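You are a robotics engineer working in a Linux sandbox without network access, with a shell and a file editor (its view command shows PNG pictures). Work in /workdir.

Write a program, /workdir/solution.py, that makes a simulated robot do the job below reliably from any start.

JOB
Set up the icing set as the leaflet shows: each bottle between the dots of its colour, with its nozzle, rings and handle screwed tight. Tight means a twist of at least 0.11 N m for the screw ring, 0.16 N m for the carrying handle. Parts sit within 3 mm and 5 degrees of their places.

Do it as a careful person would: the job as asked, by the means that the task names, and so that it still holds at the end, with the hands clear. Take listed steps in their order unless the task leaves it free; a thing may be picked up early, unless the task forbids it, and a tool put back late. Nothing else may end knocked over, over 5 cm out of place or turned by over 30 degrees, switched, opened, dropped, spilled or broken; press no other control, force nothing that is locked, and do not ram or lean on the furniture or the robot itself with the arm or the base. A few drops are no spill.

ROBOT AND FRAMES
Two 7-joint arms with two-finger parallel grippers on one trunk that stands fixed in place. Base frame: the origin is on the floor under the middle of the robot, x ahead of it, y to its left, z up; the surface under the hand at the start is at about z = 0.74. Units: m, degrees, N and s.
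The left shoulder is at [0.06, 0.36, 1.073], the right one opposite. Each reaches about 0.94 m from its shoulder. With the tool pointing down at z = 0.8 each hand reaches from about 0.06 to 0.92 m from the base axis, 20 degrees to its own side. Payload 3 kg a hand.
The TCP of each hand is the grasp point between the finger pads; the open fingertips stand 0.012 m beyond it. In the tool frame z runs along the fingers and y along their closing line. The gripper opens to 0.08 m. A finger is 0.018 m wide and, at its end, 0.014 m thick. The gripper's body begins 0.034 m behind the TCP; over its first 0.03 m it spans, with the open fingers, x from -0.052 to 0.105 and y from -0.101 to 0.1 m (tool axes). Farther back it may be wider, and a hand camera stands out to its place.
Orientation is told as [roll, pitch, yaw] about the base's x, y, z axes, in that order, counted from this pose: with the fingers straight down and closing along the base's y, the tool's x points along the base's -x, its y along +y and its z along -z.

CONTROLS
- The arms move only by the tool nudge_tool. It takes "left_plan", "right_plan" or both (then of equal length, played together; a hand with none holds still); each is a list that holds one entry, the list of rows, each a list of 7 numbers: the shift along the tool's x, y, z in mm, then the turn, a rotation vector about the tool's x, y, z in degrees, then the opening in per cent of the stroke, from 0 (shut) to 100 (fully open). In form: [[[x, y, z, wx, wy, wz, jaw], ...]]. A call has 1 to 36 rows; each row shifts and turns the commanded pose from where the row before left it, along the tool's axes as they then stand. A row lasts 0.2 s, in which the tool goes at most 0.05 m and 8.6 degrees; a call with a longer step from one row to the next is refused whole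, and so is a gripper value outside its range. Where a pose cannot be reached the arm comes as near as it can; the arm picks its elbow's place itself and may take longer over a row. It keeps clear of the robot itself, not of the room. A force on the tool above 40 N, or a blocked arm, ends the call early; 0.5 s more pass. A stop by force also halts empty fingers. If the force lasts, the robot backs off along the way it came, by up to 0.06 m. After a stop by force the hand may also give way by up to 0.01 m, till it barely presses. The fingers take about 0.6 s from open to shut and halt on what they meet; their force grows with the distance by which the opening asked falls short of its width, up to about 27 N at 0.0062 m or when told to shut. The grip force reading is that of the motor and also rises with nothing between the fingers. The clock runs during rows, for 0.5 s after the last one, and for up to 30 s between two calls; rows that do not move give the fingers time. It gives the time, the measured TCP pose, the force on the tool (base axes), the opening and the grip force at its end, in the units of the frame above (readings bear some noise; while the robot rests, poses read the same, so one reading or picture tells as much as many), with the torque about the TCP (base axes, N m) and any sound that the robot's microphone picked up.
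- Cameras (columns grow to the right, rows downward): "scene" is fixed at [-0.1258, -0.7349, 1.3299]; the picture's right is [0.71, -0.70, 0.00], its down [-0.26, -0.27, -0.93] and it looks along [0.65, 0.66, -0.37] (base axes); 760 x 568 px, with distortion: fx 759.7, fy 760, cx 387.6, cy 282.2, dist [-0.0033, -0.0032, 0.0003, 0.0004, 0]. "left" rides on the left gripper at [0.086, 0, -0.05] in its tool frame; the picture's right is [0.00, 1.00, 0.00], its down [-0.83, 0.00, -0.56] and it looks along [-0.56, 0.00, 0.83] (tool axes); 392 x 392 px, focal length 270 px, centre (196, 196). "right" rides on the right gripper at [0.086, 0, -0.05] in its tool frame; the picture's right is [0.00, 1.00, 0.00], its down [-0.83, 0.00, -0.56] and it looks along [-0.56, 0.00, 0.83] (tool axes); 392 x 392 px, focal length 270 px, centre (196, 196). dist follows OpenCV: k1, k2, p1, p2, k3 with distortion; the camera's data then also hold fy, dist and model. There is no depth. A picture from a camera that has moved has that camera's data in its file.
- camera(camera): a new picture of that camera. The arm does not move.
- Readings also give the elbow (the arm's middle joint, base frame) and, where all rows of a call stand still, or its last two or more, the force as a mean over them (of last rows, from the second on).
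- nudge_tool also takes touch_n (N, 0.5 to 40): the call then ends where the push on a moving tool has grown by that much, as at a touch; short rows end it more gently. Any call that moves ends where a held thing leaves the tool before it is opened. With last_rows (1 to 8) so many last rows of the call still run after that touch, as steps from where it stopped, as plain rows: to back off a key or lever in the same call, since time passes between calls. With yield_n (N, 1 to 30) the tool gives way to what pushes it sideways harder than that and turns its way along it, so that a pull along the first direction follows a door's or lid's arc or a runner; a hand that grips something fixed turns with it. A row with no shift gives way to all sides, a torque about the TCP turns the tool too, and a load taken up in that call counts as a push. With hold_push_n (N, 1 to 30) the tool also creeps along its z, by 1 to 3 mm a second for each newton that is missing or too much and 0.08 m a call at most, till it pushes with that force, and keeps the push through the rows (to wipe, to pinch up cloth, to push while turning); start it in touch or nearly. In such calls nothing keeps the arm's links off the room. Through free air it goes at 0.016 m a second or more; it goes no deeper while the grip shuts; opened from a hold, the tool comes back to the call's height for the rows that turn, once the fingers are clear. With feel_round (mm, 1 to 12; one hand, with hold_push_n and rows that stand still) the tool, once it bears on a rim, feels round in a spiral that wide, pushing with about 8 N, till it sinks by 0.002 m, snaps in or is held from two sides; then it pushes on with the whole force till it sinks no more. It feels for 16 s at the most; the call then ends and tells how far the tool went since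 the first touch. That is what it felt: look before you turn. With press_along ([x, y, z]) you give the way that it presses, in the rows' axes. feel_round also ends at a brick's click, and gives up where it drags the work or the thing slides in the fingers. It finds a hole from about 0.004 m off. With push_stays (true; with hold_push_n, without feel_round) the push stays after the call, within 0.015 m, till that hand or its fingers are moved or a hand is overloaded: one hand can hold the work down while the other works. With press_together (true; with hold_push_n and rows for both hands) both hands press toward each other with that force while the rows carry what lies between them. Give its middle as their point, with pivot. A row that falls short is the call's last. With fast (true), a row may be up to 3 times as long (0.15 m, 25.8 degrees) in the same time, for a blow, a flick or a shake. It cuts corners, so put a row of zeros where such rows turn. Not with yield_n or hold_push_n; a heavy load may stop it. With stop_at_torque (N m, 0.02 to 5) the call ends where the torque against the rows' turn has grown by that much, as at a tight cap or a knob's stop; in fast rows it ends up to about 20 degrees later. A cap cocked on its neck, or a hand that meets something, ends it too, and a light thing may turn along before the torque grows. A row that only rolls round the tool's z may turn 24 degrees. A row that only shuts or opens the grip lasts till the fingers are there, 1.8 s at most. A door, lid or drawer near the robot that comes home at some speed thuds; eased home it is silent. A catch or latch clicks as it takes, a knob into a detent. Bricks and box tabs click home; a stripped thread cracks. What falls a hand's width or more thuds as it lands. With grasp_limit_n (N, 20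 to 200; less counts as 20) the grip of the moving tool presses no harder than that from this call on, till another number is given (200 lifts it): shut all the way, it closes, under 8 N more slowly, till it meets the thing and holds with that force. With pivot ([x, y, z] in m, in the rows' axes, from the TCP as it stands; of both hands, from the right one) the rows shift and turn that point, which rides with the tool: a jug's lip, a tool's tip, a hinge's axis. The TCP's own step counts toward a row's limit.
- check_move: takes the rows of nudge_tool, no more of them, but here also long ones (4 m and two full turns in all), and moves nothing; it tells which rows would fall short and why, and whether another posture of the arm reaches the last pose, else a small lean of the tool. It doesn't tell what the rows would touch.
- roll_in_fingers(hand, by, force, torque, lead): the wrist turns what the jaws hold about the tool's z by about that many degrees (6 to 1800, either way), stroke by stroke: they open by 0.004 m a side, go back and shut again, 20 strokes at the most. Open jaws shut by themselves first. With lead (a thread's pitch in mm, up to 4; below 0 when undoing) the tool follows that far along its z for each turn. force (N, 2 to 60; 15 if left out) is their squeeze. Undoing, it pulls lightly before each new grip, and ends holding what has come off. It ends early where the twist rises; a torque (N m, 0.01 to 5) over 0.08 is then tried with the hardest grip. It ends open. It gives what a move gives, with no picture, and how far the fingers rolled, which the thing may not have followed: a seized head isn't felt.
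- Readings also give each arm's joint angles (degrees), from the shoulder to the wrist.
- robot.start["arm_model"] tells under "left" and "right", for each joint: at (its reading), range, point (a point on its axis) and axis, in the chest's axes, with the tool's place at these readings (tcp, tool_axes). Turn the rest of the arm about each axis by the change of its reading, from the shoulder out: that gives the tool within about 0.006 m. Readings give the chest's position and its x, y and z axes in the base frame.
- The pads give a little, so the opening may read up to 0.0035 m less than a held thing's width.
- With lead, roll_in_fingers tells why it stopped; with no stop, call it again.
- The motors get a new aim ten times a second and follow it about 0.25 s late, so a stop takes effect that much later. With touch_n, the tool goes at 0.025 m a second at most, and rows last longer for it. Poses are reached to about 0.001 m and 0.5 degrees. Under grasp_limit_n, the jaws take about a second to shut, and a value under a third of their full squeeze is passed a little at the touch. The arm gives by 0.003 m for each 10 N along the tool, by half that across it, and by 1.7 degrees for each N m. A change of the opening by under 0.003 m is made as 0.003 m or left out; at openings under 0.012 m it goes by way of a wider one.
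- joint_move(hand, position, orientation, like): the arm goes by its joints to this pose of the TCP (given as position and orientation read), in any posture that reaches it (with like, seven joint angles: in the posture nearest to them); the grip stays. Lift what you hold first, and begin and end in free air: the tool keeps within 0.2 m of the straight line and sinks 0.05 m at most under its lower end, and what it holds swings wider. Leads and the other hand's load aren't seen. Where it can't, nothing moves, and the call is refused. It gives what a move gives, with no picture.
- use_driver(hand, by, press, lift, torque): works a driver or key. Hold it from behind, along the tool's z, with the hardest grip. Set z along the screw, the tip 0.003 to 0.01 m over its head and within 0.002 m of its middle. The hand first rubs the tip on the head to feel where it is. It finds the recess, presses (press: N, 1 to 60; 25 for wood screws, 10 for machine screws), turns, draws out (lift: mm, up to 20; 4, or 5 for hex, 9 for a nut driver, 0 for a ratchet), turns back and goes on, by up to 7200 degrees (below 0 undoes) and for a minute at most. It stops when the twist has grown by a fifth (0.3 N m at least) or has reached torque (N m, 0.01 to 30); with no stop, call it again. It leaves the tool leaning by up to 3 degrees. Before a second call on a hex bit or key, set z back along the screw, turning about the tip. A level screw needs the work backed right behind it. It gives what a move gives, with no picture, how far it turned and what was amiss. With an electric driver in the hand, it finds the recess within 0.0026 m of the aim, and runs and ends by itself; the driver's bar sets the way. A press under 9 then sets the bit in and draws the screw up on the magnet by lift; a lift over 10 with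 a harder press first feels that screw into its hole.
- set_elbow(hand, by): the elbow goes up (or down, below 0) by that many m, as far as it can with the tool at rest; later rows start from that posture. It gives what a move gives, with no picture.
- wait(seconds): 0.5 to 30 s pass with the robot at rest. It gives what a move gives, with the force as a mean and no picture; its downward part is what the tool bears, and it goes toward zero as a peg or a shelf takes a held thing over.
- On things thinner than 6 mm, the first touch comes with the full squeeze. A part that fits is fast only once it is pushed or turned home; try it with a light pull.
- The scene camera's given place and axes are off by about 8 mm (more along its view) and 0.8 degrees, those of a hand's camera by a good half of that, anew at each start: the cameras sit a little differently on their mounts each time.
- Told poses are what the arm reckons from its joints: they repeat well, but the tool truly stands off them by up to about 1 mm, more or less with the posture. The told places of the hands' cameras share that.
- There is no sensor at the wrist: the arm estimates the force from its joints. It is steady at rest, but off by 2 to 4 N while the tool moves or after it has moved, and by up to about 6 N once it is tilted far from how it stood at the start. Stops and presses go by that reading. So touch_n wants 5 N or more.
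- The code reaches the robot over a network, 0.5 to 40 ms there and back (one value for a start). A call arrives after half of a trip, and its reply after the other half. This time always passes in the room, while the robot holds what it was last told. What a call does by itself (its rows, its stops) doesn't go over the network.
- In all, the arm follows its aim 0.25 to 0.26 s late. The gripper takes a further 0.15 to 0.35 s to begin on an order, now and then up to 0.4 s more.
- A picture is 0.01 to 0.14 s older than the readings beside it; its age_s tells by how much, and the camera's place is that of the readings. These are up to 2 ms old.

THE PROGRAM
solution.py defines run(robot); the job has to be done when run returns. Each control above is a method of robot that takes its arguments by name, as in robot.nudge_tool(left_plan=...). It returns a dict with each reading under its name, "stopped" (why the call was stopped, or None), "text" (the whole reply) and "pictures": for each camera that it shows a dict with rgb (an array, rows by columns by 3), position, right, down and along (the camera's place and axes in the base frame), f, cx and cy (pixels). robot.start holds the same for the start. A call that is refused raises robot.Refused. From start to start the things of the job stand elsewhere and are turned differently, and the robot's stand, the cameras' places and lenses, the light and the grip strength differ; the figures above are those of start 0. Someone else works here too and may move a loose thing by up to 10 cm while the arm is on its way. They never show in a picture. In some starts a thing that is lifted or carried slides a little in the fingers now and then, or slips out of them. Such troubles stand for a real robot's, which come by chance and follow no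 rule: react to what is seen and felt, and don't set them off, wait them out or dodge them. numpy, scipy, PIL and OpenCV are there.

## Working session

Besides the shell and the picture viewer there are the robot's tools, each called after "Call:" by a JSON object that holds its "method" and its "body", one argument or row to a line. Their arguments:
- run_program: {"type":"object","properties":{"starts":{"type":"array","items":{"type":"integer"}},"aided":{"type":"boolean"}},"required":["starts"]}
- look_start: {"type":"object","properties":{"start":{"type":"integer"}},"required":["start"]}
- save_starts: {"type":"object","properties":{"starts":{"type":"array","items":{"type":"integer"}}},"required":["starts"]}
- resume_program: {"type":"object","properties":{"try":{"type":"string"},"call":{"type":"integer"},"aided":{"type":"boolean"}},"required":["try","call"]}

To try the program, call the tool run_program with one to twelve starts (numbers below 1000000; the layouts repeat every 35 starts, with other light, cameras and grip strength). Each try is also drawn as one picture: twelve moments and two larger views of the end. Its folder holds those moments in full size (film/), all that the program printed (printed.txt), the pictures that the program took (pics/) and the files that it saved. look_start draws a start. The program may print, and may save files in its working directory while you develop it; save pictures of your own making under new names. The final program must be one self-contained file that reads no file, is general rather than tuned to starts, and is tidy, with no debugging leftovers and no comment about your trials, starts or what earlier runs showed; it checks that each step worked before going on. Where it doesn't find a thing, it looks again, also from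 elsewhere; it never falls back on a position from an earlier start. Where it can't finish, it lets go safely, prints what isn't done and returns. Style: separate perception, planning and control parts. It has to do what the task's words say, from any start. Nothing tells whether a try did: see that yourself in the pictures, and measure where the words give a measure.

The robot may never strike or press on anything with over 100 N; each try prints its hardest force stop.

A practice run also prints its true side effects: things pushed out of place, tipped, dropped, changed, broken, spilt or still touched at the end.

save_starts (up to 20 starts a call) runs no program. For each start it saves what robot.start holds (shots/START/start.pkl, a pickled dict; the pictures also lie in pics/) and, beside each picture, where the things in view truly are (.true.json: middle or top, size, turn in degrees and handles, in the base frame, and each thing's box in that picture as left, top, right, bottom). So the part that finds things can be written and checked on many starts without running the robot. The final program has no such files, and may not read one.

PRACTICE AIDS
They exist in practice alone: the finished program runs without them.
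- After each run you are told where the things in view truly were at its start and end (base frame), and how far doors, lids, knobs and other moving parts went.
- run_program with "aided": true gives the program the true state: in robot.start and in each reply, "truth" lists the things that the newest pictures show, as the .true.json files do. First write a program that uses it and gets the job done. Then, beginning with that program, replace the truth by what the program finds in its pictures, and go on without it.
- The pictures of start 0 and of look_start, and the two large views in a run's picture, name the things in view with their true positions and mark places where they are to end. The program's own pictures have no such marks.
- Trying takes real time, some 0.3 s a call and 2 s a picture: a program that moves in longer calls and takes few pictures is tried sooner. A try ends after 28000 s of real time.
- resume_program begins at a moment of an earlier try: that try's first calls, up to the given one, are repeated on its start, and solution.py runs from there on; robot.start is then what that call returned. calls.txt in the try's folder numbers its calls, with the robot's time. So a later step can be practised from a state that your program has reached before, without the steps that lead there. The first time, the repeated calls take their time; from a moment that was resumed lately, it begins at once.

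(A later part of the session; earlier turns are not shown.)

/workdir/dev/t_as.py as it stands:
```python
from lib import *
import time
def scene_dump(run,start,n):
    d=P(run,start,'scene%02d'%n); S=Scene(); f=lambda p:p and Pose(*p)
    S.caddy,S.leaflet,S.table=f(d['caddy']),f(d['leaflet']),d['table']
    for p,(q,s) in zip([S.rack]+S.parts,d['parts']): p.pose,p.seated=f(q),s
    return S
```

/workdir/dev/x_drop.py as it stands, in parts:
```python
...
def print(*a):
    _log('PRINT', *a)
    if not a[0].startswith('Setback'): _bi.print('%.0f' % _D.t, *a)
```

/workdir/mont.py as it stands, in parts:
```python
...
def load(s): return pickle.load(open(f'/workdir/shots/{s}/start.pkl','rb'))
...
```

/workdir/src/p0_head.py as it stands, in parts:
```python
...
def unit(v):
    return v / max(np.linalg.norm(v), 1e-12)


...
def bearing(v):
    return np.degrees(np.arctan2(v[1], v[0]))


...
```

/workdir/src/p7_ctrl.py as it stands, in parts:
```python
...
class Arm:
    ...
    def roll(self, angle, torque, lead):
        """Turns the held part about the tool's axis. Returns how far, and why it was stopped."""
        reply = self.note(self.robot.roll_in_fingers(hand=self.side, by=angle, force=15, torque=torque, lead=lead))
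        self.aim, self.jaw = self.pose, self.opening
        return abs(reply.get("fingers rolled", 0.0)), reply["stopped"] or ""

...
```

```bash
cd /workdir; cat src/p2_shapes.py src/p5_find.py
```

```text
def finger_bodies(side, opening):
    """The pad and the shank of one finger as convex bodies in the tool frame."""
    pad = np.vstack([box((-0.009, 0.009), (0, 0.014), (0.010,)), box((-0.009, 0.009), (0, 0.017), (-0.009,))])
    shank = np.vstack([box((-0.011, 0.011), (0.008, 0.018), (-0.006,)), box((-0.016, 0.016), (0.018, 0.05), (-0.034,))])
    return [(body + vec(0, opening / 2, 0)) * vec(1, side, 1) for body in (pad, shank)]


def rounded_square(half, corner, z):
    t = np.radians([0, 30, 60, 90])
    arc = np.c_[half - corner + corner * np.cos(t), half - corner + corner * np.sin(t), np.full(4, z)]
    return np.vstack([arc @ turn(UP, 90 * k).T for k in range(4)])


def revolved(*profile):
    """A convex body of revolution from (height, radius) pairs in millimetres."""
    return np.vstack([circle(r / 1000, z / 1000) for z, r in profile])


def skin_of(body, planes, step):
    """Points spread over the surface of a convex body."""
    axes = [np.linspace(a, b, int((b - a) / step) + 2) for a, b in zip(body.min(0), body.max(0))]
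    points = np.stack(np.meshgrid(*axes), -1).reshape(-1, 3)
    beyond = points @ planes[:, :3].T + planes[:, 3]
    depth, face = beyond.max(1), beyond.argmax(1)
    return (points - depth[:, None] * planes[face, :3])[np.abs(depth) < step / 2]


class Shape:
    """Convex bodies stacked along z, each with a material, and flat rims (body, loop, facing up or down)."""

    def __init__(self, bodies, materials, rims=(), step=0.004):
        self.bodies, self.materials, self.rims = bodies, materials, rims
        self.points = np.vstack(bodies)
        self.height = self.points[:, 2].max()
        self.middle = vec(0, 0, self.height / 2)
        self.radius = np.linalg.norm(self.points - self.middle, axis=1).max()
        self.planes = [np.unique(ConvexHull(body).equations.round(6), axis=0) for body in bodies]
        self.boxes = np.array([(body.min(0), body.max(0)) for body in bodies])
        self.skin = np.vstack([skin_of(body, planes, step) for body, planes in zip(bodies, self.planes)])

    def hides(self, eye, points, margin=0.0012):
        """Which sight lines from an eye to some points pass through the shape; all in the shape's frame."""
        rays = points - eye
        rays *= 1 - 2 * margin / np.linalg.norm(rays, axis=1, keepdims=True)
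        share = np.clip(rays @ (self.middle - eye) / (rays * rays).sum(1), 0, 1)
        near = np.linalg.norm(eye + share[:, None] * rays - self.middle, axis=1) < self.radius + margin
        hidden = np.zeros(len(points), bool)
        for planes in self.planes if near.any() else ():
            first, last = (p @ planes[:, :3].T + planes[:, 3] - margin for p in (eye, eye + rays[near]))
            crossing = first / (first - last + 1e-12)
            enter = np.where(first > 0, np.where(last > 0, 2, crossing), 0).max(1)
            leave = np.where((first <= 0) & (last > 0), crossing, 1).min(1)
            hidden[near] |= enter < leave
        return hidden

    def encloses(self, points, margin=0.003):
        """Which points, in the shape's frame, lie well inside it."""
        return np.any([(points @ planes[:, :3].T + planes[:, 3]).max(1) < -margin for planes in self.planes], 0)

    def outline(self, pose, view, spacing=2.0):
        """Points of the visible edges in the shape's frame, with their normals in the picture."""
        eye = (pose.inverse() @ view.camera.p)[2]
        loops = [(k, body[hull(view.project(pose @ body))]) for k, body in enumerate(self.bodies)]
        polygons = [view.project(pose @ loop) for _, loop in loops]
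        loops += [(k, rim) for k, rim, facing in self.rims if (eye - rim[0, 2]) * facing > 0]
        points, normals = [], []
        for index, (k, loop) in enumerate(loops):
            loop = np.vstack([loop, loop[:1]])
            uv = view.project(pose @ loop)
            edge = np.diff(uv, axis=0)
            length = np.r_[0, np.cumsum(np.linalg.norm(edge, axis=1) + 1e-9)]
            at = np.linspace(0, length[-1], int(np.clip(length[-1] / spacing, 8, 150)), endpoint=False)
            i = np.searchsorted(length, at, side="right") - 1
            share = ((at - length[i]) / (length[i + 1] - length[i]))[:, None]
            spot = loop[i] + share * (loop[i + 1] - loop[i])
            spot_uv = view.project(pose @ spot)
            keep = (index < len(polygons)) | (depth_inside(polygons[k], spot_uv) > 0.7)
            for j, polygon in enumerate(polygons):
                in_front = eye > self.boxes[j, 0, 2] if j > k else eye < self.boxes[j, 1, 2]
                if j != k and (in_front or self.materials[j] == self.materials[k]):
                    keep &= depth_inside(polygon, spot_uv) < (0.3 if in_front else 0.8)
            points.append(spot[keep])
            normals.append((edge[i][:, ::-1] * vec(1, -1) / (length[i + 1] - length[i])[:, None])[keep])
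        return np.vstack(points), np.vstack(normals)


# The caddy's pockets and dots in its own frame, in the order of COLOURS, two dots to a pocket.
POCKETS = [Pose(POCKET_CIRCLE * heading(120 * k) + POCKET_FLOOR * UP, turn(UP, 120 * k)) for k in range(3)]
DOTS = np.array([DOT_CIRCLE * heading(120 * k + side * DOT_SPREAD) + DOT_HEIGHT * UP
                 for k in range(3) for side in (-1, 1)])

BOTTLE = Shape(
    [np.vstack([rounded_square(0.0217, 0.005, 0.0005), rounded_square(0.0217, 0.005, 0.0727),
                rounded_square(0.020, 0.005, 0.0788), rounded_square(0.0138, 0.008, 0.085)]),
     revolved((85, 12.45), (98.2, 12.45))],
    ["body", "white"], [(1, revolved((98.2, 8.9)), 1), (1, revolved((98.2, 12.45)), 1)])
RING = Shape([revolved((0, 16.45), (15.5, 16.45))], ["white"],
             [(0, revolved((15.5, 9.05)), 1), (0, revolved((15.5, 16.45)), 1),
              (0, revolved((0, 12.5)), -1), (0, revolved((0, 16.45)), -1)])
NOZZLE = Shape([revolved((0, 8), (7, 8)), revolved((7, 12), (9, 12)), revolved((9, 8.4), (19.5, 8.4), (40.8, 3))],
               ["body"] * 3)
HANDLE = Shape([revolved((0, 12), (3, 12), (20, 7), (21, 5)), revolved((21, 5), (112, 5)),
                revolved((112, 7), (118, 16.1), (137, 16.1), (140, 13.2))], ["steel", "steel", "wood"])
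RACK = Shape([box((-0.110, 0.110), (-0.028, 0.028), (0, RACK_HEIGHT))], ["wood"], step=0.005)
PEG = Shape([revolved((0, 3.5), (12, 3.5))], ["wood"])
LEAFLET = Shape([np.vstack([box((x,), (-LEAFLET_WIDTH / 2, LEAFLET_WIDTH / 2), (z,))
                            for x, z in ((0, 0), (0.135, 0.265), (0.195, 0))])], ["card"], step=0.014)
CADDY = Shape([np.vstack([circle(CADDY_RADIUS, z, 64) for z in (0, CADDY_HEIGHT)]), revolved((35, 4), (49, 4))],
              ["marble", "steel"],
              [(0, dot + circle(DOT_RADIUS, 0), 1) for dot in DOTS]
              + [(0, pocket @ rounded_square(POCKET_HALF, 0.0002, CADDY_HEIGHT - POCKET_FLOOR), 1) for pocket in POCKETS],
              step=0.008)


def find_table(views):
    """The outline of the blue table top, as a convex polygon."""
    grid = table_grid(TABLE, 0.006, x=(0.2, 1.2), y=(-0.8, 0.9))
    blue = np.max([sample(view.shows("table"), view.project(grid)) * view.sees(view.project(grid))
                   for view in views], 0) > 0.7
    labels, _ = ndimage.label(ndimage.binary_opening(blue, iterations=3))
    cells = grid[labels == 1 + np.bincount(labels.ravel())[1:].argmax()][:, :2]
    return cells[hull(cells)]


def find_leaflet(views):
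    """The middle of the leaflet's foot edge, with x pointing behind it: a pale strip with table before it."""
    step = 0.004
    grid = table_grid(TABLE, step, x=(0.45, 1.05))
    uvs = [view.project(grid) for view in views]
    table, pale = (np.max([sample(view.shows(c), uv) * view.sees(uv) for view, uv in zip(views, uvs)], 0)
                   for c in ("table", "white"))
    evidence = (pale * (1 - table) - table).astype(np.float32)
    cells = np.dstack([*np.mgrid[-64:65, -64:65] * step, np.zeros((129, 129))])
    best = (0.35, None)
    for direction in range(-44, 45, 2):
        behind, aside, _ = np.moveaxis(cells @ turn(UP, direction), 2, 0)
        board = (behind > 0) & (behind < 0.024) & (abs(aside) < LEAFLET_WIDTH / 2)
        around = (behind > -0.016) & (behind < 0.024) & (abs(aside) < LEAFLET_WIDTH / 2 + 0.03) & ~board
        kernel = (board / board.sum() - around / around.sum()) / 2
        score = cv2.filter2D(evidence, -1, kernel.astype(np.float32), borderType=cv2.BORDER_CONSTANT)
        if score.max() > best[0]:
            best = (score.max(), Pose(grid.reshape(-1, 3)[score.argmax()], turn(UP, direction)))
    return best[1]


class Kind:
    """What a sort of part looks like and how it can come to rest.

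    patch holds points of its coloured portion and size that portion's radius; rests holds, for each way of
    resting, the tilt, the height of the patch's middle and the headings that look different. Upright comes first.
    spins holds the turns about its own axis that look different.
    """

    def __init__(self, name, shape, patch, size, rests, spins=(0,)):
        self.name, self.shape, self.patch, self.size, self.rests, self.spins = name, shape, patch, size, rests, spins
        self.middle = vec(0, 0, patch[:, 2].mean())

    def resting(self, middle, tilt, direction):
        R = turn(UP, direction) @ turn((0, 1, 0), tilt)
        return Pose(middle - R @ self.middle, R)


KINDS = {kind.name: kind for kind in (
    Kind("bottle", BOTTLE, box((-0.014, 0, 0.014), (-0.014, 0, 0.014), (0.05, 0.06, 0.07)), 0.022,
         [(0, 0.06, range(0, 90, 10)), (90, 0.022, range(0, 360, 10))], (0, 30, 60)),
    Kind("ring", RING, circle(0.0145, 0.0077, 12), 0.016,
         [(0, 0.0077, (0,)), (180, 0.0077, (0,)), (90, 0.0164, range(0, 360, 15))]),
    Kind("nozzle", NOZZLE, np.vstack([circle(0.004, z, 6) for z in (0.012, 0.018, 0.024)]), 0.010,
         [(0, 0.018, (0,)), (106, 0.009, range(0, 360, 15))]),
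    Kind("handle", HANDLE, np.vstack([circle(0.009, z, 8) for z in (0.122, 0.128, 0.134)]), 0.015,
         [(0, 0.128, (0,))] + [(tilt, 0.016, range(0, 360, 6)) for tilt in (87.5, 94, 81)]),
    Kind("rack", RACK, box(np.linspace(-0.1, 0.1, 9), (-0.02, 0.02), (RACK_HEIGHT,)), 0.09,
         [(0, RACK_HEIGHT, range(0, 180, 4))]))}


def agreement(views, cues, points):
    """The summed and the number of the views' cues at some points; a cue is a picture with NaN where it says nothing."""
    values = np.array([sample(cue, view.project(points)) for view, cue in zip(views, cues)])
    return np.nansum(values, 0), np.isfinite(values).sum(0)


def level_spots(views, cues, z, size):
    """The places at one height where the views' cues agree on a patch of some size, best first."""
    step = 0.003
    grid = table_grid(z, step)
    total, count = agreement(views, cues, grid)
    agreed = (total / np.maximum(count, 1)) ** 2
    n = int(size / step) + 1
    radius = np.hypot(*np.mgrid[-2 * n:2 * n + 1, -2 * n:2 * n + 1]) * step / size
    inner, share = masked_mean(agreed, count > 0, radius <= 1)
    outer, _ = masked_mean(agreed, count > 0, (radius > 1.4) & (radius < 2))
    score = cv2.GaussianBlur((inner - 0.8 * outer) * ramp(share, 0.2, 0.6), (0, 0), 1.0)
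    peaks = (score == ndimage.maximum_filter(score, 2 * n + 1)) & (score > 0.05)
    return grid[peaks][np.argsort(-score[peaks])]


def space_spots(views, cues, near, size):
    """The places in the space round a point where the views' cues agree on a patch of some size, best first."""
    step = size / 4
    span = np.arange(-0.2, 0.2, step)
    grid = np.stack(np.meshgrid(near[0] + span, near[1] + span, TABLE + np.arange(0, 0.19, step)), -1)
    total, count = agreement(views, cues, grid)
    agreed = (total / np.maximum(count, 2)) ** 2
    inner, outer = (ndimage.gaussian_filter(agreed, blur, mode="constant") for blur in (2, 6))
    score = inner - 0.8 * outer
    peaks = (score == ndimage.maximum_filter(score, 9)) & (score > 0.04)
    return grid[peaks][np.argsort(-score[peaks])]


def best_shift(shape, pose, views, shifts, coarseness=0):
    """Of some shifts, the one at which a shape's outline runs best along the pictures' edges, as (score, pose)."""
    total, count = np.zeros(len(shifts)), 30
    for view in views:
        points, normals = shape.outline(pose, view, 3.0 + coarseness)
        keep = view.in_sight(pose @ points)
        if keep.any():
            nx, ny = normals[keep].T
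            grain = view.sample_shifted(view.grains[coarseness], pose @ points[keep], shifts)
            total += grain.reshape(len(shifts), -1) @ np.float32(np.c_[nx * nx - ny * ny, 2 * nx * ny]).ravel()
            count += keep.sum()
    return total.max() / count, pose.shifted(shifts[total.argmax()])


def slide_outline(shape, pose, views, reach):
    """Slides a shape level with the table to where it suits the pictures best."""
    step = max(1.2 * min(view.pixel_size(pose.p) for view in views), reach / 12)
    offsets = np.arange(-(reach // step), reach // step + 1) * step
    return best_shift(shape, pose, views, box(offsets, offsets, (0,)))


def float_outline(shape, pose, views, reach, coarseness):
    """Shifts a shape above the table to where it suits the pictures best, and farthest along their lines of sight."""
    rays = np.array([unit(pose @ shape.middle - view.camera.p) for view in views])
    firmness, axes = np.linalg.eigh(1.05 * np.eye(3) - rays.T @ rays / len(rays))
    offsets = np.linspace(-reach, reach, 11)
    shifts = box(offsets, offsets, offsets) / np.sqrt(firmness) @ axes.T
    shifts = shifts[shifts[:, 2] > TABLE - 0.003 - (pose @ shape.points)[:, 2].min()]
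    return best_shift(shape, pose, views, shifts, coarseness) if len(shifts) else (-1.0, pose)


def tumble(kind, spot, views):
    """The few poses, of any attitude, in which a part with its coloured patch near a spot suits the pictures best."""
    def ranked(poses, reach, coarseness, count):
        floated = [float_outline(kind.shape, pose, views, reach, coarseness) for pose in poses]
        return [pose for _, pose in sorted(floated, key=lambda f: -f[0])[:count]]

    def nudged(pose, step):
        for angles in box((-step, 0, step), (-step, 0, step), (-2 * step, 0, 2 * step) if kind.spins[1:] else (0,)):
            R = Rotation.from_rotvec(angles, degrees=True).as_matrix()
            yield pose @ Pose(kind.middle - R @ kind.middle, R)

    poses = [kind.resting(spot, tilt, direction) @ Pose(0 * UP, turn(UP, spin))
             for tilt in range(0, 181, 15) for spin in kind.spins
             for direction in np.linspace(0, 360, int(24 * np.sin(np.radians(tilt))) + 1, endpoint=False)]
    poses = ranked(poses, kind.size, 2, 8)
    poses += ranked([pose @ Pose(2 * kind.shape.middle, turn((0, 1, 0), 180)) for pose in poses[:4]], kind.size, 2, 4)
    for step, reach, coarseness, count in ((7.5, kind.size / 2.5, 1, 6), (3.7, kind.size / 6, 0, 4)):
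        poses = ranked([ranked(nudged(pose, step), reach, coarseness, 1)[0] for pose in poses], reach, coarseness, count)
    return poses


def is_upright(pose):
    return pose.axis[2] > 0.97
< truncated lines 266-308 >
...pose, self.seated, self.close_views = None, False, []


class Scene:
    """Where everything is believed to be."""

    HINTED, SEEN, FOUND, CERTAIN, BEYOND_DOUBT = 0.33, 0.45, 0.5, 0.76, 0.88

    def __init__(self):
        self.caddy = self.leaflet = self.table = None
        self.rack, self.handle = Part("rack", "wood"), Part("handle", "chocolate")
        self.bottles = {colour: Part("bottle", colour) for colour in COLOURS}
        self.nozzles = {colour: Part("nozzle", NOZZLE_FOR[colour]) for colour in COLOURS}
        self.rings = [Part("ring", "white") for _ in COLOURS]
        self.parts = [*self.bottles.values(), self.handle, *self.rings, *self.nozzles.values()]

    def others(self, part):
        return [other for other in self.parts if other is not part and other.pose is not None]

    def solids(self, without=None):
        """All known things but one, as (shape, pose) pairs."""
        things = [(part.shape, part.pose) for part in self.parts + [self.rack] if part is not without]
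        things += [(shape, pose) for shape, pose in ((CADDY, self.caddy), (LEAFLET, self.leaflet)) if shape is not without]
        return [(shape, pose) for shape, pose in things if pose is not None]

    def on_rack(self, along, height):
        """The two places that a point of the rack may have, as the rack may stand either way round."""
        return [Pose(self.rack.pose @ vec(way * along, 0, height)) for way in (1, -1) if self.rack.pose]

    def pocket(self, colour):
        return self.caddy @ POCKETS[COLOURS.index(colour)]

    def on_neck(self, colour, height):
        return Pose(self.bottles[colour].pose @ (height * UP))

    def on_stud(self, height):
        return Pose(self.caddy @ ((CADDY_HEIGHT + height) * UP))

    def on_table(self, point, margin=0.0):
        behind, aside, _ = self.leaflet.inverse() @ point
        hidden = behind > -margin and abs(aside) < LEAFLET_WIDTH / 2 + margin
        return not hidden and depth_inside(self.table, point[None, :2])[0] > margin

    def floor_under(self, point):
        """The height above the table of the surface that a thing at this point would rest on."""
        if np.linalg.norm((point - self.caddy.p)[:2]) < CADDY_RADIUS:
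            return CADDY_HEIGHT
        if self.rack.pose is not None and (np.abs(self.rack.pose.inverse() @ point) < (0.110, 0.028, 1)).all():
            return RACK_HEIGHT
        return 0.0

    def sockets(self, part):
        """The poses in which the rack, the caddy or a bottle holds a part."""
        necks = [colour for colour, bottle in self.bottles.items() if bottle.seated]
        return {"rack": [],
                "bottle": [self.pocket(colour) for colour in COLOURS],
                "ring": [self.on_neck(colour, height) for colour in necks for height in (RING_START, RING_SEAT)],
                "nozzle": [hole for along in RACK_HOLES for hole in self.on_rack(along, RACK_HEIGHT - SPIGOT)]
                + [self.on_neck(colour, NECK_TOP - SPIGOT) for colour in necks],
                "handle": self.on_rack(RACK_PEG, RACK_HEIGHT) + [self.on_stud(HANDLE_START), self.on_stud(0)]
                }[part.kind.name]

    def refit(self, part, pose, views, height_slack=0.0007):
        """Fits a part near a pose; the support counts for less the less of it shows."""
        blockers = self.solids(part)
        views = best_views(part.shape, pose, views, blockers)
        if not views:
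            return Fit(pose, 0.0, 0.0)
        reach = np.clip(0.003 / min(view.pixel_size(pose.p) for view in views), 3, 7)
        fit_from = partial(fit_outline, part.shape, views=views, reach=reach, blockers=blockers)
        if abs(pose.axis[2]) > 0.995:
            fit = fit_from(pose, spread=vec(0.003, 0.003, height_slack, 0.3, 0.3, 5))
        else:
            axes, roll = turn(UP, bearing(pose.axis)), 0.1 if abs(pose.axis[2]) < 0.1 else 4
            fit = fit_from(pose, spread=vec(0.003, 0.003, 0.004, roll, 4, 5), axes=axes)
            lowest = min(fit.pose @ part.shape.points, key=lambda point: point[2])
            if lowest[2] < TABLE - 0.001:
                rise = (TABLE - lowest[2]) * UP
                fit = fit_from(fit.pose.shifted(rise), spread=vec(0.003, 0.003, 0.0004, roll, 1, 5), axes=axes,
                               pivot=lowest + rise)
        fit.support *= ramp(fit.seen, 0.1, 0.35)
        return fit

    def measure(self, part, pose, views, height_slack=0.0007):
        """Fits a part that may stand a few millimetres off a pose."""
        seeing = best_views(part.shape, pose, views, self.solids(part))
        starts = [pose, slide_outline(part.shape, pose, seeing, 0.005)[1]] if seeing else [pose]
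        return max((self.refit(part, start, views, height_slack) for start in starts), key=lambda fit: fit.support)

    def strange_edges(self, part, view):
        """A cue to parts without a telling colour: how thick the edges lie that no known thing accounts for."""
        unknown = view.free.copy()
        holes = [hole @ circle(0.009, 0) for along in RACK_HOLES for hole in self.on_rack(along, RACK_HEIGHT)]
        bodies = holes + [peg @ PEG.points for peg in self.on_rack(RACK_PEG, RACK_HEIGHT)]
        for shape, pose in self.solids(part):
            if shape is RACK or shape is CADDY:
                bodies += [point[None] for point in pose @ shape.outline(pose, view, 1.0)[0]]
                bodies += [pose @ body for body in shape.bodies[1:]]
            else:
                bodies += [pose @ body for body in shape.bodies]
        for body in bodies:
            uv = view.project(body)
            polygon = np.round(uv[hull(uv)]).astype(np.int32)
            cv2.fillConvexPoly(unknown, polygon, 0)
            cv2.polylines(unknown, [np.vstack([polygon, polygon])], True, 0, 5)
        edges, share = (cv2.GaussianBlur(np.float32(image), (0, 0), 3) for image in (view.edges * unknown, unknown))
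        return np.float32(np.where((share > 0.25) & (view.free > 0), ramp(edges / (share + 0.2), 0.08, 0.35), np.nan))

    def cue_sets(self, part, views, fallen):
        """The cues to a part in some views: its colour, and for a fallen pale one strange edges as well."""
        sets = [[np.where(view.free, view.shows(part.colour), np.float32(np.nan)) for view in views]]
        if fallen and part.colour in ("silver", "white"):
            sets.insert(0, [self.strange_edges(part, view) for view in views])
        return sets

    def is_possible(self, part, pose, views, near):
        """Whether a part at a pose would be on the table, near where it is sought, and in sight."""
        point, blockers = pose @ part.kind.middle, self.solids(part)
        return (self.on_table(point, -0.05 * (point[2] > TABLE + 0.025) * (near is not None))
                and (near is None or np.linalg.norm((point - near)[:2]) < 0.2)
                and any(view.in_sight(pose @ part.kind.patch, blockers).mean() > 0.4 for view in views))

    def clashes(self, part, pose):
        """Whether a part at a pose would pass through another thing, other than by standing in a socket."""
        skin = pose @ part.shape.skin[::3]
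        return (all(np.linalg.norm(socket.p - pose.p) > 1.7 * part.kind.size for socket in self.sockets(part))
                and any(shape.encloses(other.inverse() @ skin).mean() > 0.1 for shape, other in self.solids(part)
                        if np.linalg.norm(other @ shape.middle - skin[0]) < shape.radius + 2 * part.shape.radius))

    def is_borne(self, part, pose):
        """Whether a part at a pose touches the table or another thing."""
        things = np.vstack([other @ shape.skin for shape, other in self.solids(part)])
        return ((pose @ part.shape.points)[:, 2].min() < TABLE + 0.005
                or block_distance(part.shape.boxes, pose.inverse() @ things) < 0.006)

    def cue_share(self, part, pose, views, cues):
        patch, blockers = pose @ part.kind.patch, self.solids(part)
        values = np.concatenate([sample(cue, view.project(patch))[view.in_sight(patch, blockers)]
                                 for view, cue in zip(views, cues)])
        return np.nansum(values) / max(np.isfinite(values).sum(), 1)

    def slid(self, part, trials, views, reach):
        """The best few poses when each trial, a list of poses at one place, is slid to suit the pictures."""
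        slid = []
        for poses in trials:
            seeing = best_views(part.shape, poses[0], views, self.solids(part))
            if seeing:
                slid.append(max((slide_outline(part.shape, pose, seeing, reach) for pose in poses), key=lambda s: s[0]))
        return [pose for _, pose in sorted(slid, key=lambda s: -s[0])[:6]]

    def rested(self, part, views, cues, near, floor, rest):
        """Poses in which a part may rest in one way on one floor, at the places that some cues point to."""
        (tilt, height, directions), trials = rest, []
        for spot in level_spots(views, cues, TABLE + floor + height, part.kind.size)[:40]:
            poses = [part.kind.resting(spot, tilt, direction) for direction in directions]
            if (len(trials) < max(4, 12 // len(poses)) and self.is_possible(part, poses[0], views, near)
                    and (part is self.rack or any(self.floor_under(spot + d) == floor for d in circle(0.012, 0, 6)))):
                trials.append(poses)
        return self.slid(part, trials, views, min(0.6 * part.kind.size + 0.002, 0.02))

    def tumbled(self, part, views, cues, near):
        """Yields, for each place that some cues point to, the poses of any attitude that a part may have there."""
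        for spot in space_spots(views, cues, near, part.kind.size):
            pose = Pose(spot - part.kind.middle)
            if self.is_possible(part, pose, views, near):
                yield tumble(part.kind, spot, best_views(part.shape, pose, views, self.solids(part)) or views)

    def candidates(self, part, views, near=None):
        """Fits of a part in some views, best first. Odd ways of resting are tried only if the usual ones fail."""
        def consider(poses, bonus=0.0):
            for fit in (self.refit(part, pose, views) for pose in poses):
                share = max(self.cue_share(part, fit.pose, views, cues) for cues in cue_sets)
                witnesses = len(best_views(part.shape, fit.pose, views, self.solids(part)))
                fit.support = (fit.support + bonus) * ramp(share, 0.03, 0.3) * (0.75 if fallen and witnesses < 2 else 1)
                if self.is_possible(part, fit.pose, views, near) and not (
                        fallen and (self.clashes(part, fit.pose) or not self.is_borne(part, fit.pose))):
                    fits.append(fit)

        def best():
            return max([fit.support for fit in fits], default=0)

        fits, fallen = [], near is not None and len(views) > 1 and part is not self.rack
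        cue_sets, enough = self.cue_sets(part, views, fallen), self.BEYOND_DOUBT if fallen else self.CERTAIN
        known = [[pose] for pose in self.sockets(part) + [part.pose] if pose and self.is_possible(part, pose, views, near)]
        consider(self.slid(part, known, views, 0.004), 0.0 if fallen else 0.05)
        floors = (0.0,) if part is self.rack else (0.0, RACK_HEIGHT, CADDY_HEIGHT)
        for floor, cues in itertools.product(floors, cue_sets):
            for rest in part.kind.rests if best() < enough else ():
                consider(self.rested(part, views, cues, near, floor, rest))
                if part.kind.name != "ring" and best() > enough:
                    break
        patches = self.tumbled(part, views, cue_sets[0], near)
        for _ in range(2 * fallen):
            if best() < self.CERTAIN:
                consider(next(patches, []), -0.04)
        return sorted(fits, key=lambda fit: -fit.support)

    def find(self, part, views, near=None, least=FOUND):
        """Searches some views for a part and notes its pose if it is there."""
        fits = self.candidates(part, views, near) if views else []
        if fits and fits[0].support > least:
            part.pose = fits[0].pose
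            return True
        return False

    def confirm(self, part, views):
        """Measures a part anew where it is believed to be; False if it isn't seen there."""
        fit = self.measure(part, part.pose, views)
        if fit.support > self.SEEN:
            part.pose = fit.pose
        return fit.support > self.SEEN

    def confirm_caddy(self, views):
        """Measures the caddy anew where it is believed to be; False if it isn't seen there."""
        fit = max((fit_outline(CADDY, start, views, vec(0.002, 0.002, 0.0007, 0.05, 0.05, 0.5), 5.0,
                               blockers=self.solids(CADDY))
                   for start in (self.caddy, slide_outline(CADDY, self.caddy, views, 0.005)[1])),
                  key=lambda fit: fit.support)
        if fit.support > self.SEEN and fit.seen > 0.15:
            self.move_caddy(fit.pose)
            return True
        return False

    def move_caddy(self, pose):
        """Notes a new placement of the caddy, which takes along all that is seated on it."""
        for part in self.parts:
            if part.seated:
                part.pose = pose @ self.caddy.inverse() @ part.pose
        self.caddy = pose

    def update(self, views, without=None):
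        """Brings up to date the loose things that some views show well. Returns whether any of them has moved."""
        moved = False
        for part in [self.rack] + self.parts:
            if part is without or part.pose is None or part.seated:
                continue
            blockers = self.solids(part)
            if any(view.pixel_size(part.middle) < 0.0016 and share_in_sight(part.shape, part.pose, view) > 0.95
                   and view.in_sight(part.pose @ part.kind.patch, blockers).mean() > 0.8 for view in views):
                if self.measure(part, part.pose, views).support < self.SEEN:
                    moved, part.close_views = True, []
                    if not self.find(part, views, part.middle, 0.65) and len(views) > 1 and part is not self.rack:
                        part.lose()
        return moved

    def sightings(self, part, views, near):
        """Fits of a lost part in some views, made anew if the views show that its neighbours have moved."""
        fits = self.candidates(part, views, near)
        part.pose = fits[0].pose if fits and fits[0].support > self.FOUND else None
        moved, part.pose = self.update(views, part), None
        return self.candidates(part, views, near) if moved else fits

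    def read(self, views):
        """Finds the rack and every loose part, or at least a hint of where it may be."""
        for part in [self.rack] + self.parts:
            for fit in self.candidates(part, views)[:1]:
                part.pose = fit.pose if fit.support > self.HINTED else None
                if fit.support < self.FOUND and part is not self.rack:
                    part.lose()
```

```bash
cd /workdir; ./S 22 78; ./L 22 78 0 400 200 | grep -E "TRUE|find|PRINT|drag|plan|refit.*bottle" | sed -n 1,50p | cut -c1-200
```

```text
## 022_start78
!124.7 the held thing left the tool f.81/90(90,e1) drag f.79/90(90,e1) f.80/90(90,e0) drag f.80/90(90,e1) f.82/90(90,e0) drag f.79/90(90,e1) f.80/90(90,e1) drag f.74/90(90,e0) f.74/90(90,e1) drag f.74/90(90,e1) f.78/90(90,e0) drag f.75/90(90,e0) f.72/90(90,e0) drag f.76/90(90,e1) f.75/90(90,e0) drag f.69/90(90,e1) f.73/90(90,e1) drag f.77/90(90,e1) f.76/89(90,e1) drag !591.0 the chocolate bottle could not be brought wi f.56/92(90,e1) f.76/89(90,e1) drag f.45/88(90,e4) !639.2 the force on the tool passed its limit at 57 !640.5 the force on the tool passed its limit at 40 f.50/90(90,e5) f.73/89(90,e1) drag f.45/88(90,e3) !691.3 the force on the tool passed its limit at 47 !692.6 the force on the tool passed its limit at 40 f.50/86(90,e3) f.73/89(90,e1) drag f.50/93(90,e3) !740.5 the force on the tool passed its limit at 55 !741.6 the force on the tool passed its limit at 40 !743.2 the force on the tool passed its limit at 40 f.53/92(90,e3) f.70/90(90,e1) drag f.49/89(90,e5) !787.7 the force on the tool passed its limit at 40 !789.0 the force on the tool passed its limit at 40 !790.4 the force on the tool passed its limit at 40 f.49/89(90,e4) !799.9 the force on the tool passed its limit at 40
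 35.3 find rack [1,2,3,4,5,6,7,8,9,10,11] 1.2s | 0.75 at [0.7927,-0.1097,0.7539] tilt 0.2 err [-0.3,-0.7,0.9] tilt 0
 35.3 find pink bottle [1,2,3,4,5,6,7,8,9,10,11] 2.0s | 0.86 at [0.6412,0.2586,0.7898] tilt 0.3 err [0.2,-0.4,0.8] tilt 0 yaw 0.1 | 0.04 at [0.5876,0.0531,0.7986] tilt 0.0 err [-53.4,-205.9,9.6] tilt 
 35.3 find green bottle [1,2,3,4,5,6,7,8,9,10,11] 2.0s | 0.81 at [0.5473,0.3208,0.7898] tilt 0.2 err [0.3,-0.2,0.8] tilt 0 yaw 0.1 | 0.03 at [0.6313,0.1381,0.7992] tilt 0.1 err [84.3,-182.9,10.2] tilt
 35.3 find chocolate bottle [1,2,3,4,5,6,7,8,9,10,11] 3.4s | 0.81 at [0.5489,0.4522,0.7893] tilt 0.1 err [0.9,-0.8,0.3] tilt 0 yaw 1.6 | 0.13 at [0.5343,0.1333,0.7989] tilt 0.1 err [-13.7,-319.7,9.9] 
 35.3 find handle [1,2,3,4,5,6,7,8,9,10,11] 77.1s | 0.60 at [0.7669,-0.1907,0.756] tilt 89.8 err [1.9,-0.7,-4.0] tilt 94 | 0.58 at [0.7656,-0.1912,0.7585] tilt 92.3 err [0.6,-1.2,-1.5] tilt 94
 35.3 find ring [1,2,3,4,5,6,7,8,9,10,11] 9.5s | 0.95 at [0.6514,-0.0367,0.747] tilt 0.1 err [-0.6,0.3,-0.0] tilt 0 | 0.95 at [0.5032,-0.0683,0.7465] tilt 0.0 err [0.2,-0.3,-0.5] tilt 0
 35.3 find ring [1,2,3,4,5,6,7,8,9,10,11] 3.6s | 0.95 at [0.5032,-0.0683,0.7465] tilt 0.0 err [0.2,-0.3,-0.5] tilt 0 | 0.88 at [0.7063,-0.1494,0.7467] tilt 0.0 err [0.3,-0.4,-0.3] tilt 0
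 35.3 find ring [1,2,3,4,5,6,7,8,9,10,11] 4.9s | 0.88 at [0.7063,-0.1494,0.7467] tilt 0.0 err [0.3,-0.4,-0.3] tilt 0 | 0.61 at [0.7066,-0.1493,0.7483] tilt 180.0 err [0.6,-0.3,1.3] tilt 0
 35.3 find gold nozzle [1,2,3,4,5,6,7,8,9,10,11] 1.3s | 0.89 at [0.7995,-0.0247,0.768] tilt 0.0 err [0.5,0.3,1.0] tilt 0 | 0.00 at [0.7955,-0.0795,0.7681] tilt 0.0 err [-3.5,-54.5,1.1] tilt 0
 35.3 find blue nozzle [1,2,3,4,5,6,7,8,9,10,11] 1.0s | 0.98 at [0.7955,-0.0795,0.7681] tilt 0.0 err [0.5,-0.5,1.1] tilt 0 | 0.98 at [0.7956,-0.0795,0.7681] tilt 0.0 err [0.6,-0.5,1.1] tilt 0
 35.3 find silver nozzle [1,2,3,4,5,6,7,8,9,10,11] 0.9s | 0.83 at [0.791,-0.1345,0.7682] tilt 0.0 err [0.0,-0.5,1.2] tilt 0 | 0.83 at [0.7911,-0.1345,0.7682] tilt 0.0 err [0.1,-0.5,1.2] tilt 0
 35.3 plan pink bottle 0.4s (left,cost 0.58,[0.071,8.0,0.057,0.0],[0.641,0.258,0.812],[0.53,-0.0,43.74,-2.02],[0.586,0.054,0.821],[0.54,9.97,41.72,48.17])
 70.0 refit pink bottle [12] sup 0.92 seen 1.00 moved [0.2,-0.1,-0.6] at [0.6413,0.2586,0.7892] tilt 0.2 err [0.3,-0.4,0.2] tilt 0 yaw 0.9
 81.9 TRUE pink icing bottle [0.586,0.054,0.864] yaw -178.0 tilt 0 was [0.641,0.259,0.789]
 88.8 TRUE pink icing bottle [0.586,0.054,0.799] yaw -178.0 tilt 0 was [0.586,0.054,0.864]
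 88.8 refit pink bottle [14] sup 0.87 seen 0.88 moved [0.5,-0.3,-0.2] at [0.5865,0.0535,0.7991] tilt 0.0 err [0.5,-0.5,0.1] tilt 0 yaw 0.6
 88.8 plan green bottle 0.1s (left,cost 0.40,[0.071,0.0,0.057,0.0],[0.547,0.321,0.812],[0.4,0.5,21.77,25.86],[0.63,0.138,0.821],[0.53,-0.05,34.71,126.36])
 91.4 refit green bottle [15] sup 0.90 seen 1.00 moved [-0.1,-0.2,-1.0] at [0.5472,0.3208,0.7888] tilt 0.1 err [0.2,-0.2,-0.2] tilt 0 yaw -0.4
 104.6 TRUE green icing bottle [0.63,0.138,0.864] yaw 122.0 tilt 0 was [0.547,0.321,0.789]
 111.2 TRUE green icing bottle [0.63,0.139,0.799] yaw 123.0 tilt 0 was [0.63,0.138,0.864]
 111.2 refit green bottle [17] sup 0.82 seen 0.86 moved [0.1,0.9,-0.4] at [0.6302,0.1392,0.7983] tilt 0.1 err [0.2,0.2,-0.7] tilt 0 yaw -0.3
 111.2 plan chocolate bottle 0.0s (left,cost 0.42,[0.071,0.0,0.057,0.0],[0.549,0.452,0.811],[0.41,0.16,22.33,52.89],[0.535,0.134,0.821],[0.44,-0.09,26.31,1.83])
 115.7 refit chocolate bottle [18] sup 0.87 seen 1.00 moved [0.2,-0.4,-1.1] at [0.5492,0.4519,0.7882] tilt 0.1 err [1.2,-1.1,-0.8] tilt 0 yaw 0.6
 124.7 PRINT Setback: stopped in row 6 (left hand): the held thing left the tool; the commanded pose is now the measured one.
 130.8 TRUE chocolate icing bottle [0.554,0.314,0.768] yaw -172.0 tilt 90 was [0.548,0.453,0.789]
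 134.7 find chocolate bottle [19,20] 9.8s | 0.81 at [0.5542,0.3134,0.7679] tilt 90.2 err [0.2,-0.6,-0.1] tilt 90 yaw -0.1 | 0.80 at [0.5542,0.3134,0.7679] tilt 90.1 err [0.2,-0.6,-0.1] tilt 90 yaw -0.
 147.4 find chocolate bottle [21,22] 1.0s | 0.81 at [0.5545,0.3134,0.7677] tilt 90.0 err [0.5,-0.6,-0.3] tilt 90 yaw -0.7 | 0.36 at [0.5527,0.3227,0.7624] tilt 88.8 err [-1.3,8.7,-5.6] tilt 90 yaw 0.1
 147.4 plan chocolate bottle 0.1s None
 147.4 plan chocolate bottle 0.1s None
 147.4 plan chocolate bottle 0.1s None
 147.4 plan chocolate bottle 0.1s None
 147.4 plan chocolate bottle 0.2s None
 147.4 plan chocolate bottle 0.2s None
 147.4 plan chocolate bottle 0.2s None
 147.4 plan chocolate bottle 0.2s None
 147.4 plan chocolate bottle 0.2s None
 147.4 DUMP 3 drag
 147.4 -- drag chocolate bottle
 170.2 TRUE chocolate icing bottle [0.555,0.341,0.768] yaw -172.0 tilt 90 was [0.554,0.314,0.768]
 174.0 find chocolate bottle [23,24] 9.5s | 0.79 at [0.5555,0.3409,0.7679] tilt 90.1 err [0.5,-0.1,-0.1] tilt 90 yaw -0.3 | 0.78 at [0.5555,0.3409,0.7679] tilt 90.1 err [0.5,-0.1,-0.1] tilt 90 yaw -0.
 187.6 find chocolate bottle [25,26] 1.1s | 0.80 at [0.555,0.3411,0.768] tilt 89.7 err [-0.0,0.1,0.0] tilt 90 yaw -0.8 | 0.36 at [0.5498,0.3412,0.763] tilt 88.8 err [-5.2,0.2,-5.0] tilt 90 yaw 1.9
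 187.6 plan chocolate bottle 0.2s None
 187.6 plan chocolate bottle 0.1s None
 187.6 plan chocolate bottle 0.2s None
 187.6 plan chocolate bottle 0.3s None
 187.6 plan chocolate bottle 0.3s None
 187.6 plan chocolate bottle 0.4s None
 187.6 plan chocolate bottle 0.2s None
 187.6 plan chocolate bottle 0.2s None
 187.6 plan chocolate bottle 0.2s None
```

```bash
cd /workdir/dev; export OMP_NUM_THREADS=1 OPENBLAS_NUM_THREADS=1; cat > t_x.py <<'E'
from t_as import *
seen=set()
for f in sorted(glob.glob('/workdir/runs/0[12]*_start*/scene0[12].pkl')):
    st=int(f.split('start')[1].split('/')[0])
    if st in seen: continue
    seen.add(st)
    T=pickle.load(open(f,'rb'))['table']
    E=[(round(np.linalg.norm(b-a),2),a.round(2).tolist(),b.round(2).tolist(),round(float(bearing(a-b)),0)) for a,b in zip(T,np.roll(T,-1,0)) if unit(b-a)[0]<-.9 and a[1]>.5]
    print(st,'ymax %.2f'%T[:,1].max(),sorted(E)[::-1][:2])
E
python t_x.py | sed 's/np.float64//g'
```

```text
11 ymax 0.79 [((0.24), [0.81, 0.79], [0.58, 0.75], 10.0), ((0.2), [0.58, 0.75], [0.38, 0.71], 10.0)]
13 ymax 0.69 [((0.63), [1.0, 0.69], [0.37, 0.69], 0.0)]
18 ymax 0.69 [((0.39), [0.75, 0.69], [0.36, 0.69], 0.0), ((0.21), [0.96, 0.65], [0.75, 0.69], -11.0)]
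20 ymax 0.69 [((0.35), [1.0, 0.69], [0.64, 0.69], 0.0), ((0.27), [0.64, 0.69], [0.37, 0.69], 1.0)]
25 ymax 0.80 [((0.25), [0.79, 0.79], [0.54, 0.8], -1.0), ((0.18), [0.54, 0.8], [0.36, 0.8], 0.0)]
26 ymax 0.80 [((0.37), [1.04, 0.79], [0.67, 0.8], -1.0), ((0.26), [0.67, 0.8], [0.41, 0.8], 0.0)]
27 ymax 0.74 [((0.47), [0.78, 0.74], [0.31, 0.74], 0.0), ((0.22), [0.99, 0.66], [0.78, 0.74], -21.0)]
3 ymax 0.74 [((0.29), [0.79, 0.74], [0.5, 0.74], 0.0), ((0.1), [0.46, 0.74], [0.36, 0.72], 10.0)]
33 ymax 0.69 [((0.65), [1.01, 0.69], [0.36, 0.69], 0.0)]
4 ymax 0.69 [((0.58), [0.95, 0.69], [0.37, 0.69], 0.0)]
6 ymax 0.69 [((0.38), [0.75, 0.69], [0.36, 0.69], 0.0), ((0.21), [0.96, 0.65], [0.75, 0.69], -11.0)]
8 ymax 0.69 [((0.4), [0.78, 0.69], [0.37, 0.69], 0.0), ((0.18), [0.96, 0.67], [0.78, 0.69], -8.0)]
12 ymax 0.80 [((0.26), [0.66, 0.77], [0.4, 0.72], 11.0), ((0.16), [0.82, 0.8], [0.66, 0.77], 10.0)]
14 ymax 0.69 [((0.58), [0.96, 0.69], [0.37, 0.69], 0.0)]
15 ymax 0.69 [((0.5), [0.82, 0.69], [0.31, 0.69], 0.0), ((0.18), [0.99, 0.66], [0.82, 0.69], -12.0)]
16 ymax 0.64 [((0.63), [0.99, 0.64], [0.36, 0.64], 0.0)]
17 ymax 0.79 [((0.49), [0.8, 0.79], [0.31, 0.78], 1.0), ((0.2), [1.0, 0.75], [0.81, 0.79], -12.0)]
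19 ymax 0.79 [((0.34), [0.76, 0.79], [0.43, 0.73], 10.0), ((0.06), [0.82, 0.79], [0.76, 0.79], 0.0)]
21 ymax 0.79 [((0.6), [1.01, 0.79], [0.41, 0.79], 0.0)]
22 ymax 0.74 [((0.2), [0.76, 0.74], [0.56, 0.74], 0.0), ((0.11), [0.49, 0.73], [0.38, 0.71], 9.0)]
23 ymax 0.74 [((0.22), [0.77, 0.74], [0.55, 0.74], 0.0), ((0.21), [0.96, 0.66], [0.77, 0.74], -22.0)]
24 ymax 0.79 [((0.25), [0.62, 0.77], [0.37, 0.72], 10.0), ((0.11), [0.76, 0.79], [0.66, 0.77], 9.0)]
28 ymax 0.64 [((0.65), [1.0, 0.64], [0.36, 0.64], 0.0)]
29 ymax 0.69 [((0.36), [0.73, 0.69], [0.37, 0.69], 0.0), ((0.02), [0.75, 0.69], [0.73, 0.69], -18.0)]
30 ymax 0.69 [((0.37), [0.73, 0.69], [0.36, 0.69], 0.0), ((0.22), [0.96, 0.66], [0.73, 0.69], -8.0)]
31 ymax 0.69 [((0.56), [0.99, 0.69], [0.43, 0.69], 0.0), ((0.02), [1.0, 0.69], [0.99, 0.69], -18.0)]
32 ymax 0.74 [((0.21), [0.96, 0.65], [0.77, 0.74], -26.0), ((0.2), [0.77, 0.74], [0.57, 0.74], 0.0)]
34 ymax 0.79 [((0.31), [0.81, 0.79], [0.5, 0.74], 10.0), ((0.13), [0.5, 0.74], [0.37, 0.71], 10.0)]
48 ymax 0.69 [((0.4), [0.76, 0.69], [0.36, 0.69], 0.0), ((0.23), [0.99, 0.66], [0.76, 0.69], -9.0)]
68 ymax 0.69 [((0.62), [1.0, 0.69], [0.38, 0.69], 0.0)]
73 ymax 0.74 [((0.29), [0.75, 0.74], [0.46, 0.74], 0.0), ((0.21), [0.96, 0.72], [0.75, 0.74], -7.0)]
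74 ymax 0.69 [((0.38), [0.75, 0.69], [0.37, 0.69], 0.0), ((0.21), [0.96, 0.66], [0.75, 0.69], -8.0)]
75 ymax 0.69 [((0.63), [0.99, 0.69], [0.36, 0.69], 0.0)]
76 ymax 0.69 [((0.44), [0.96, 0.69], [0.52, 0.69], -1.0), ((0.15), [0.52, 0.69], [0.37, 0.69], 0.0)]
77 ymax 0.69 [((0.63), [0.99, 0.69], [0.36, 0.69], 0.0)]
78 ymax 0.69 [((0.46), [0.96, 0.69], [0.49, 0.69], -1.0), ((0.13), [0.49, 0.69], [0.37, 0.69], 3.0)]
79 ymax 0.69 [((0.38), [0.74, 0.69], [0.36, 0.69], 0.0), ((0.22), [0.96, 0.66], [0.74, 0.69], -8.0)]
97 ymax 0.74 [((0.7), [1.0, 0.74], [0.3, 0.74], 0.0)]
```

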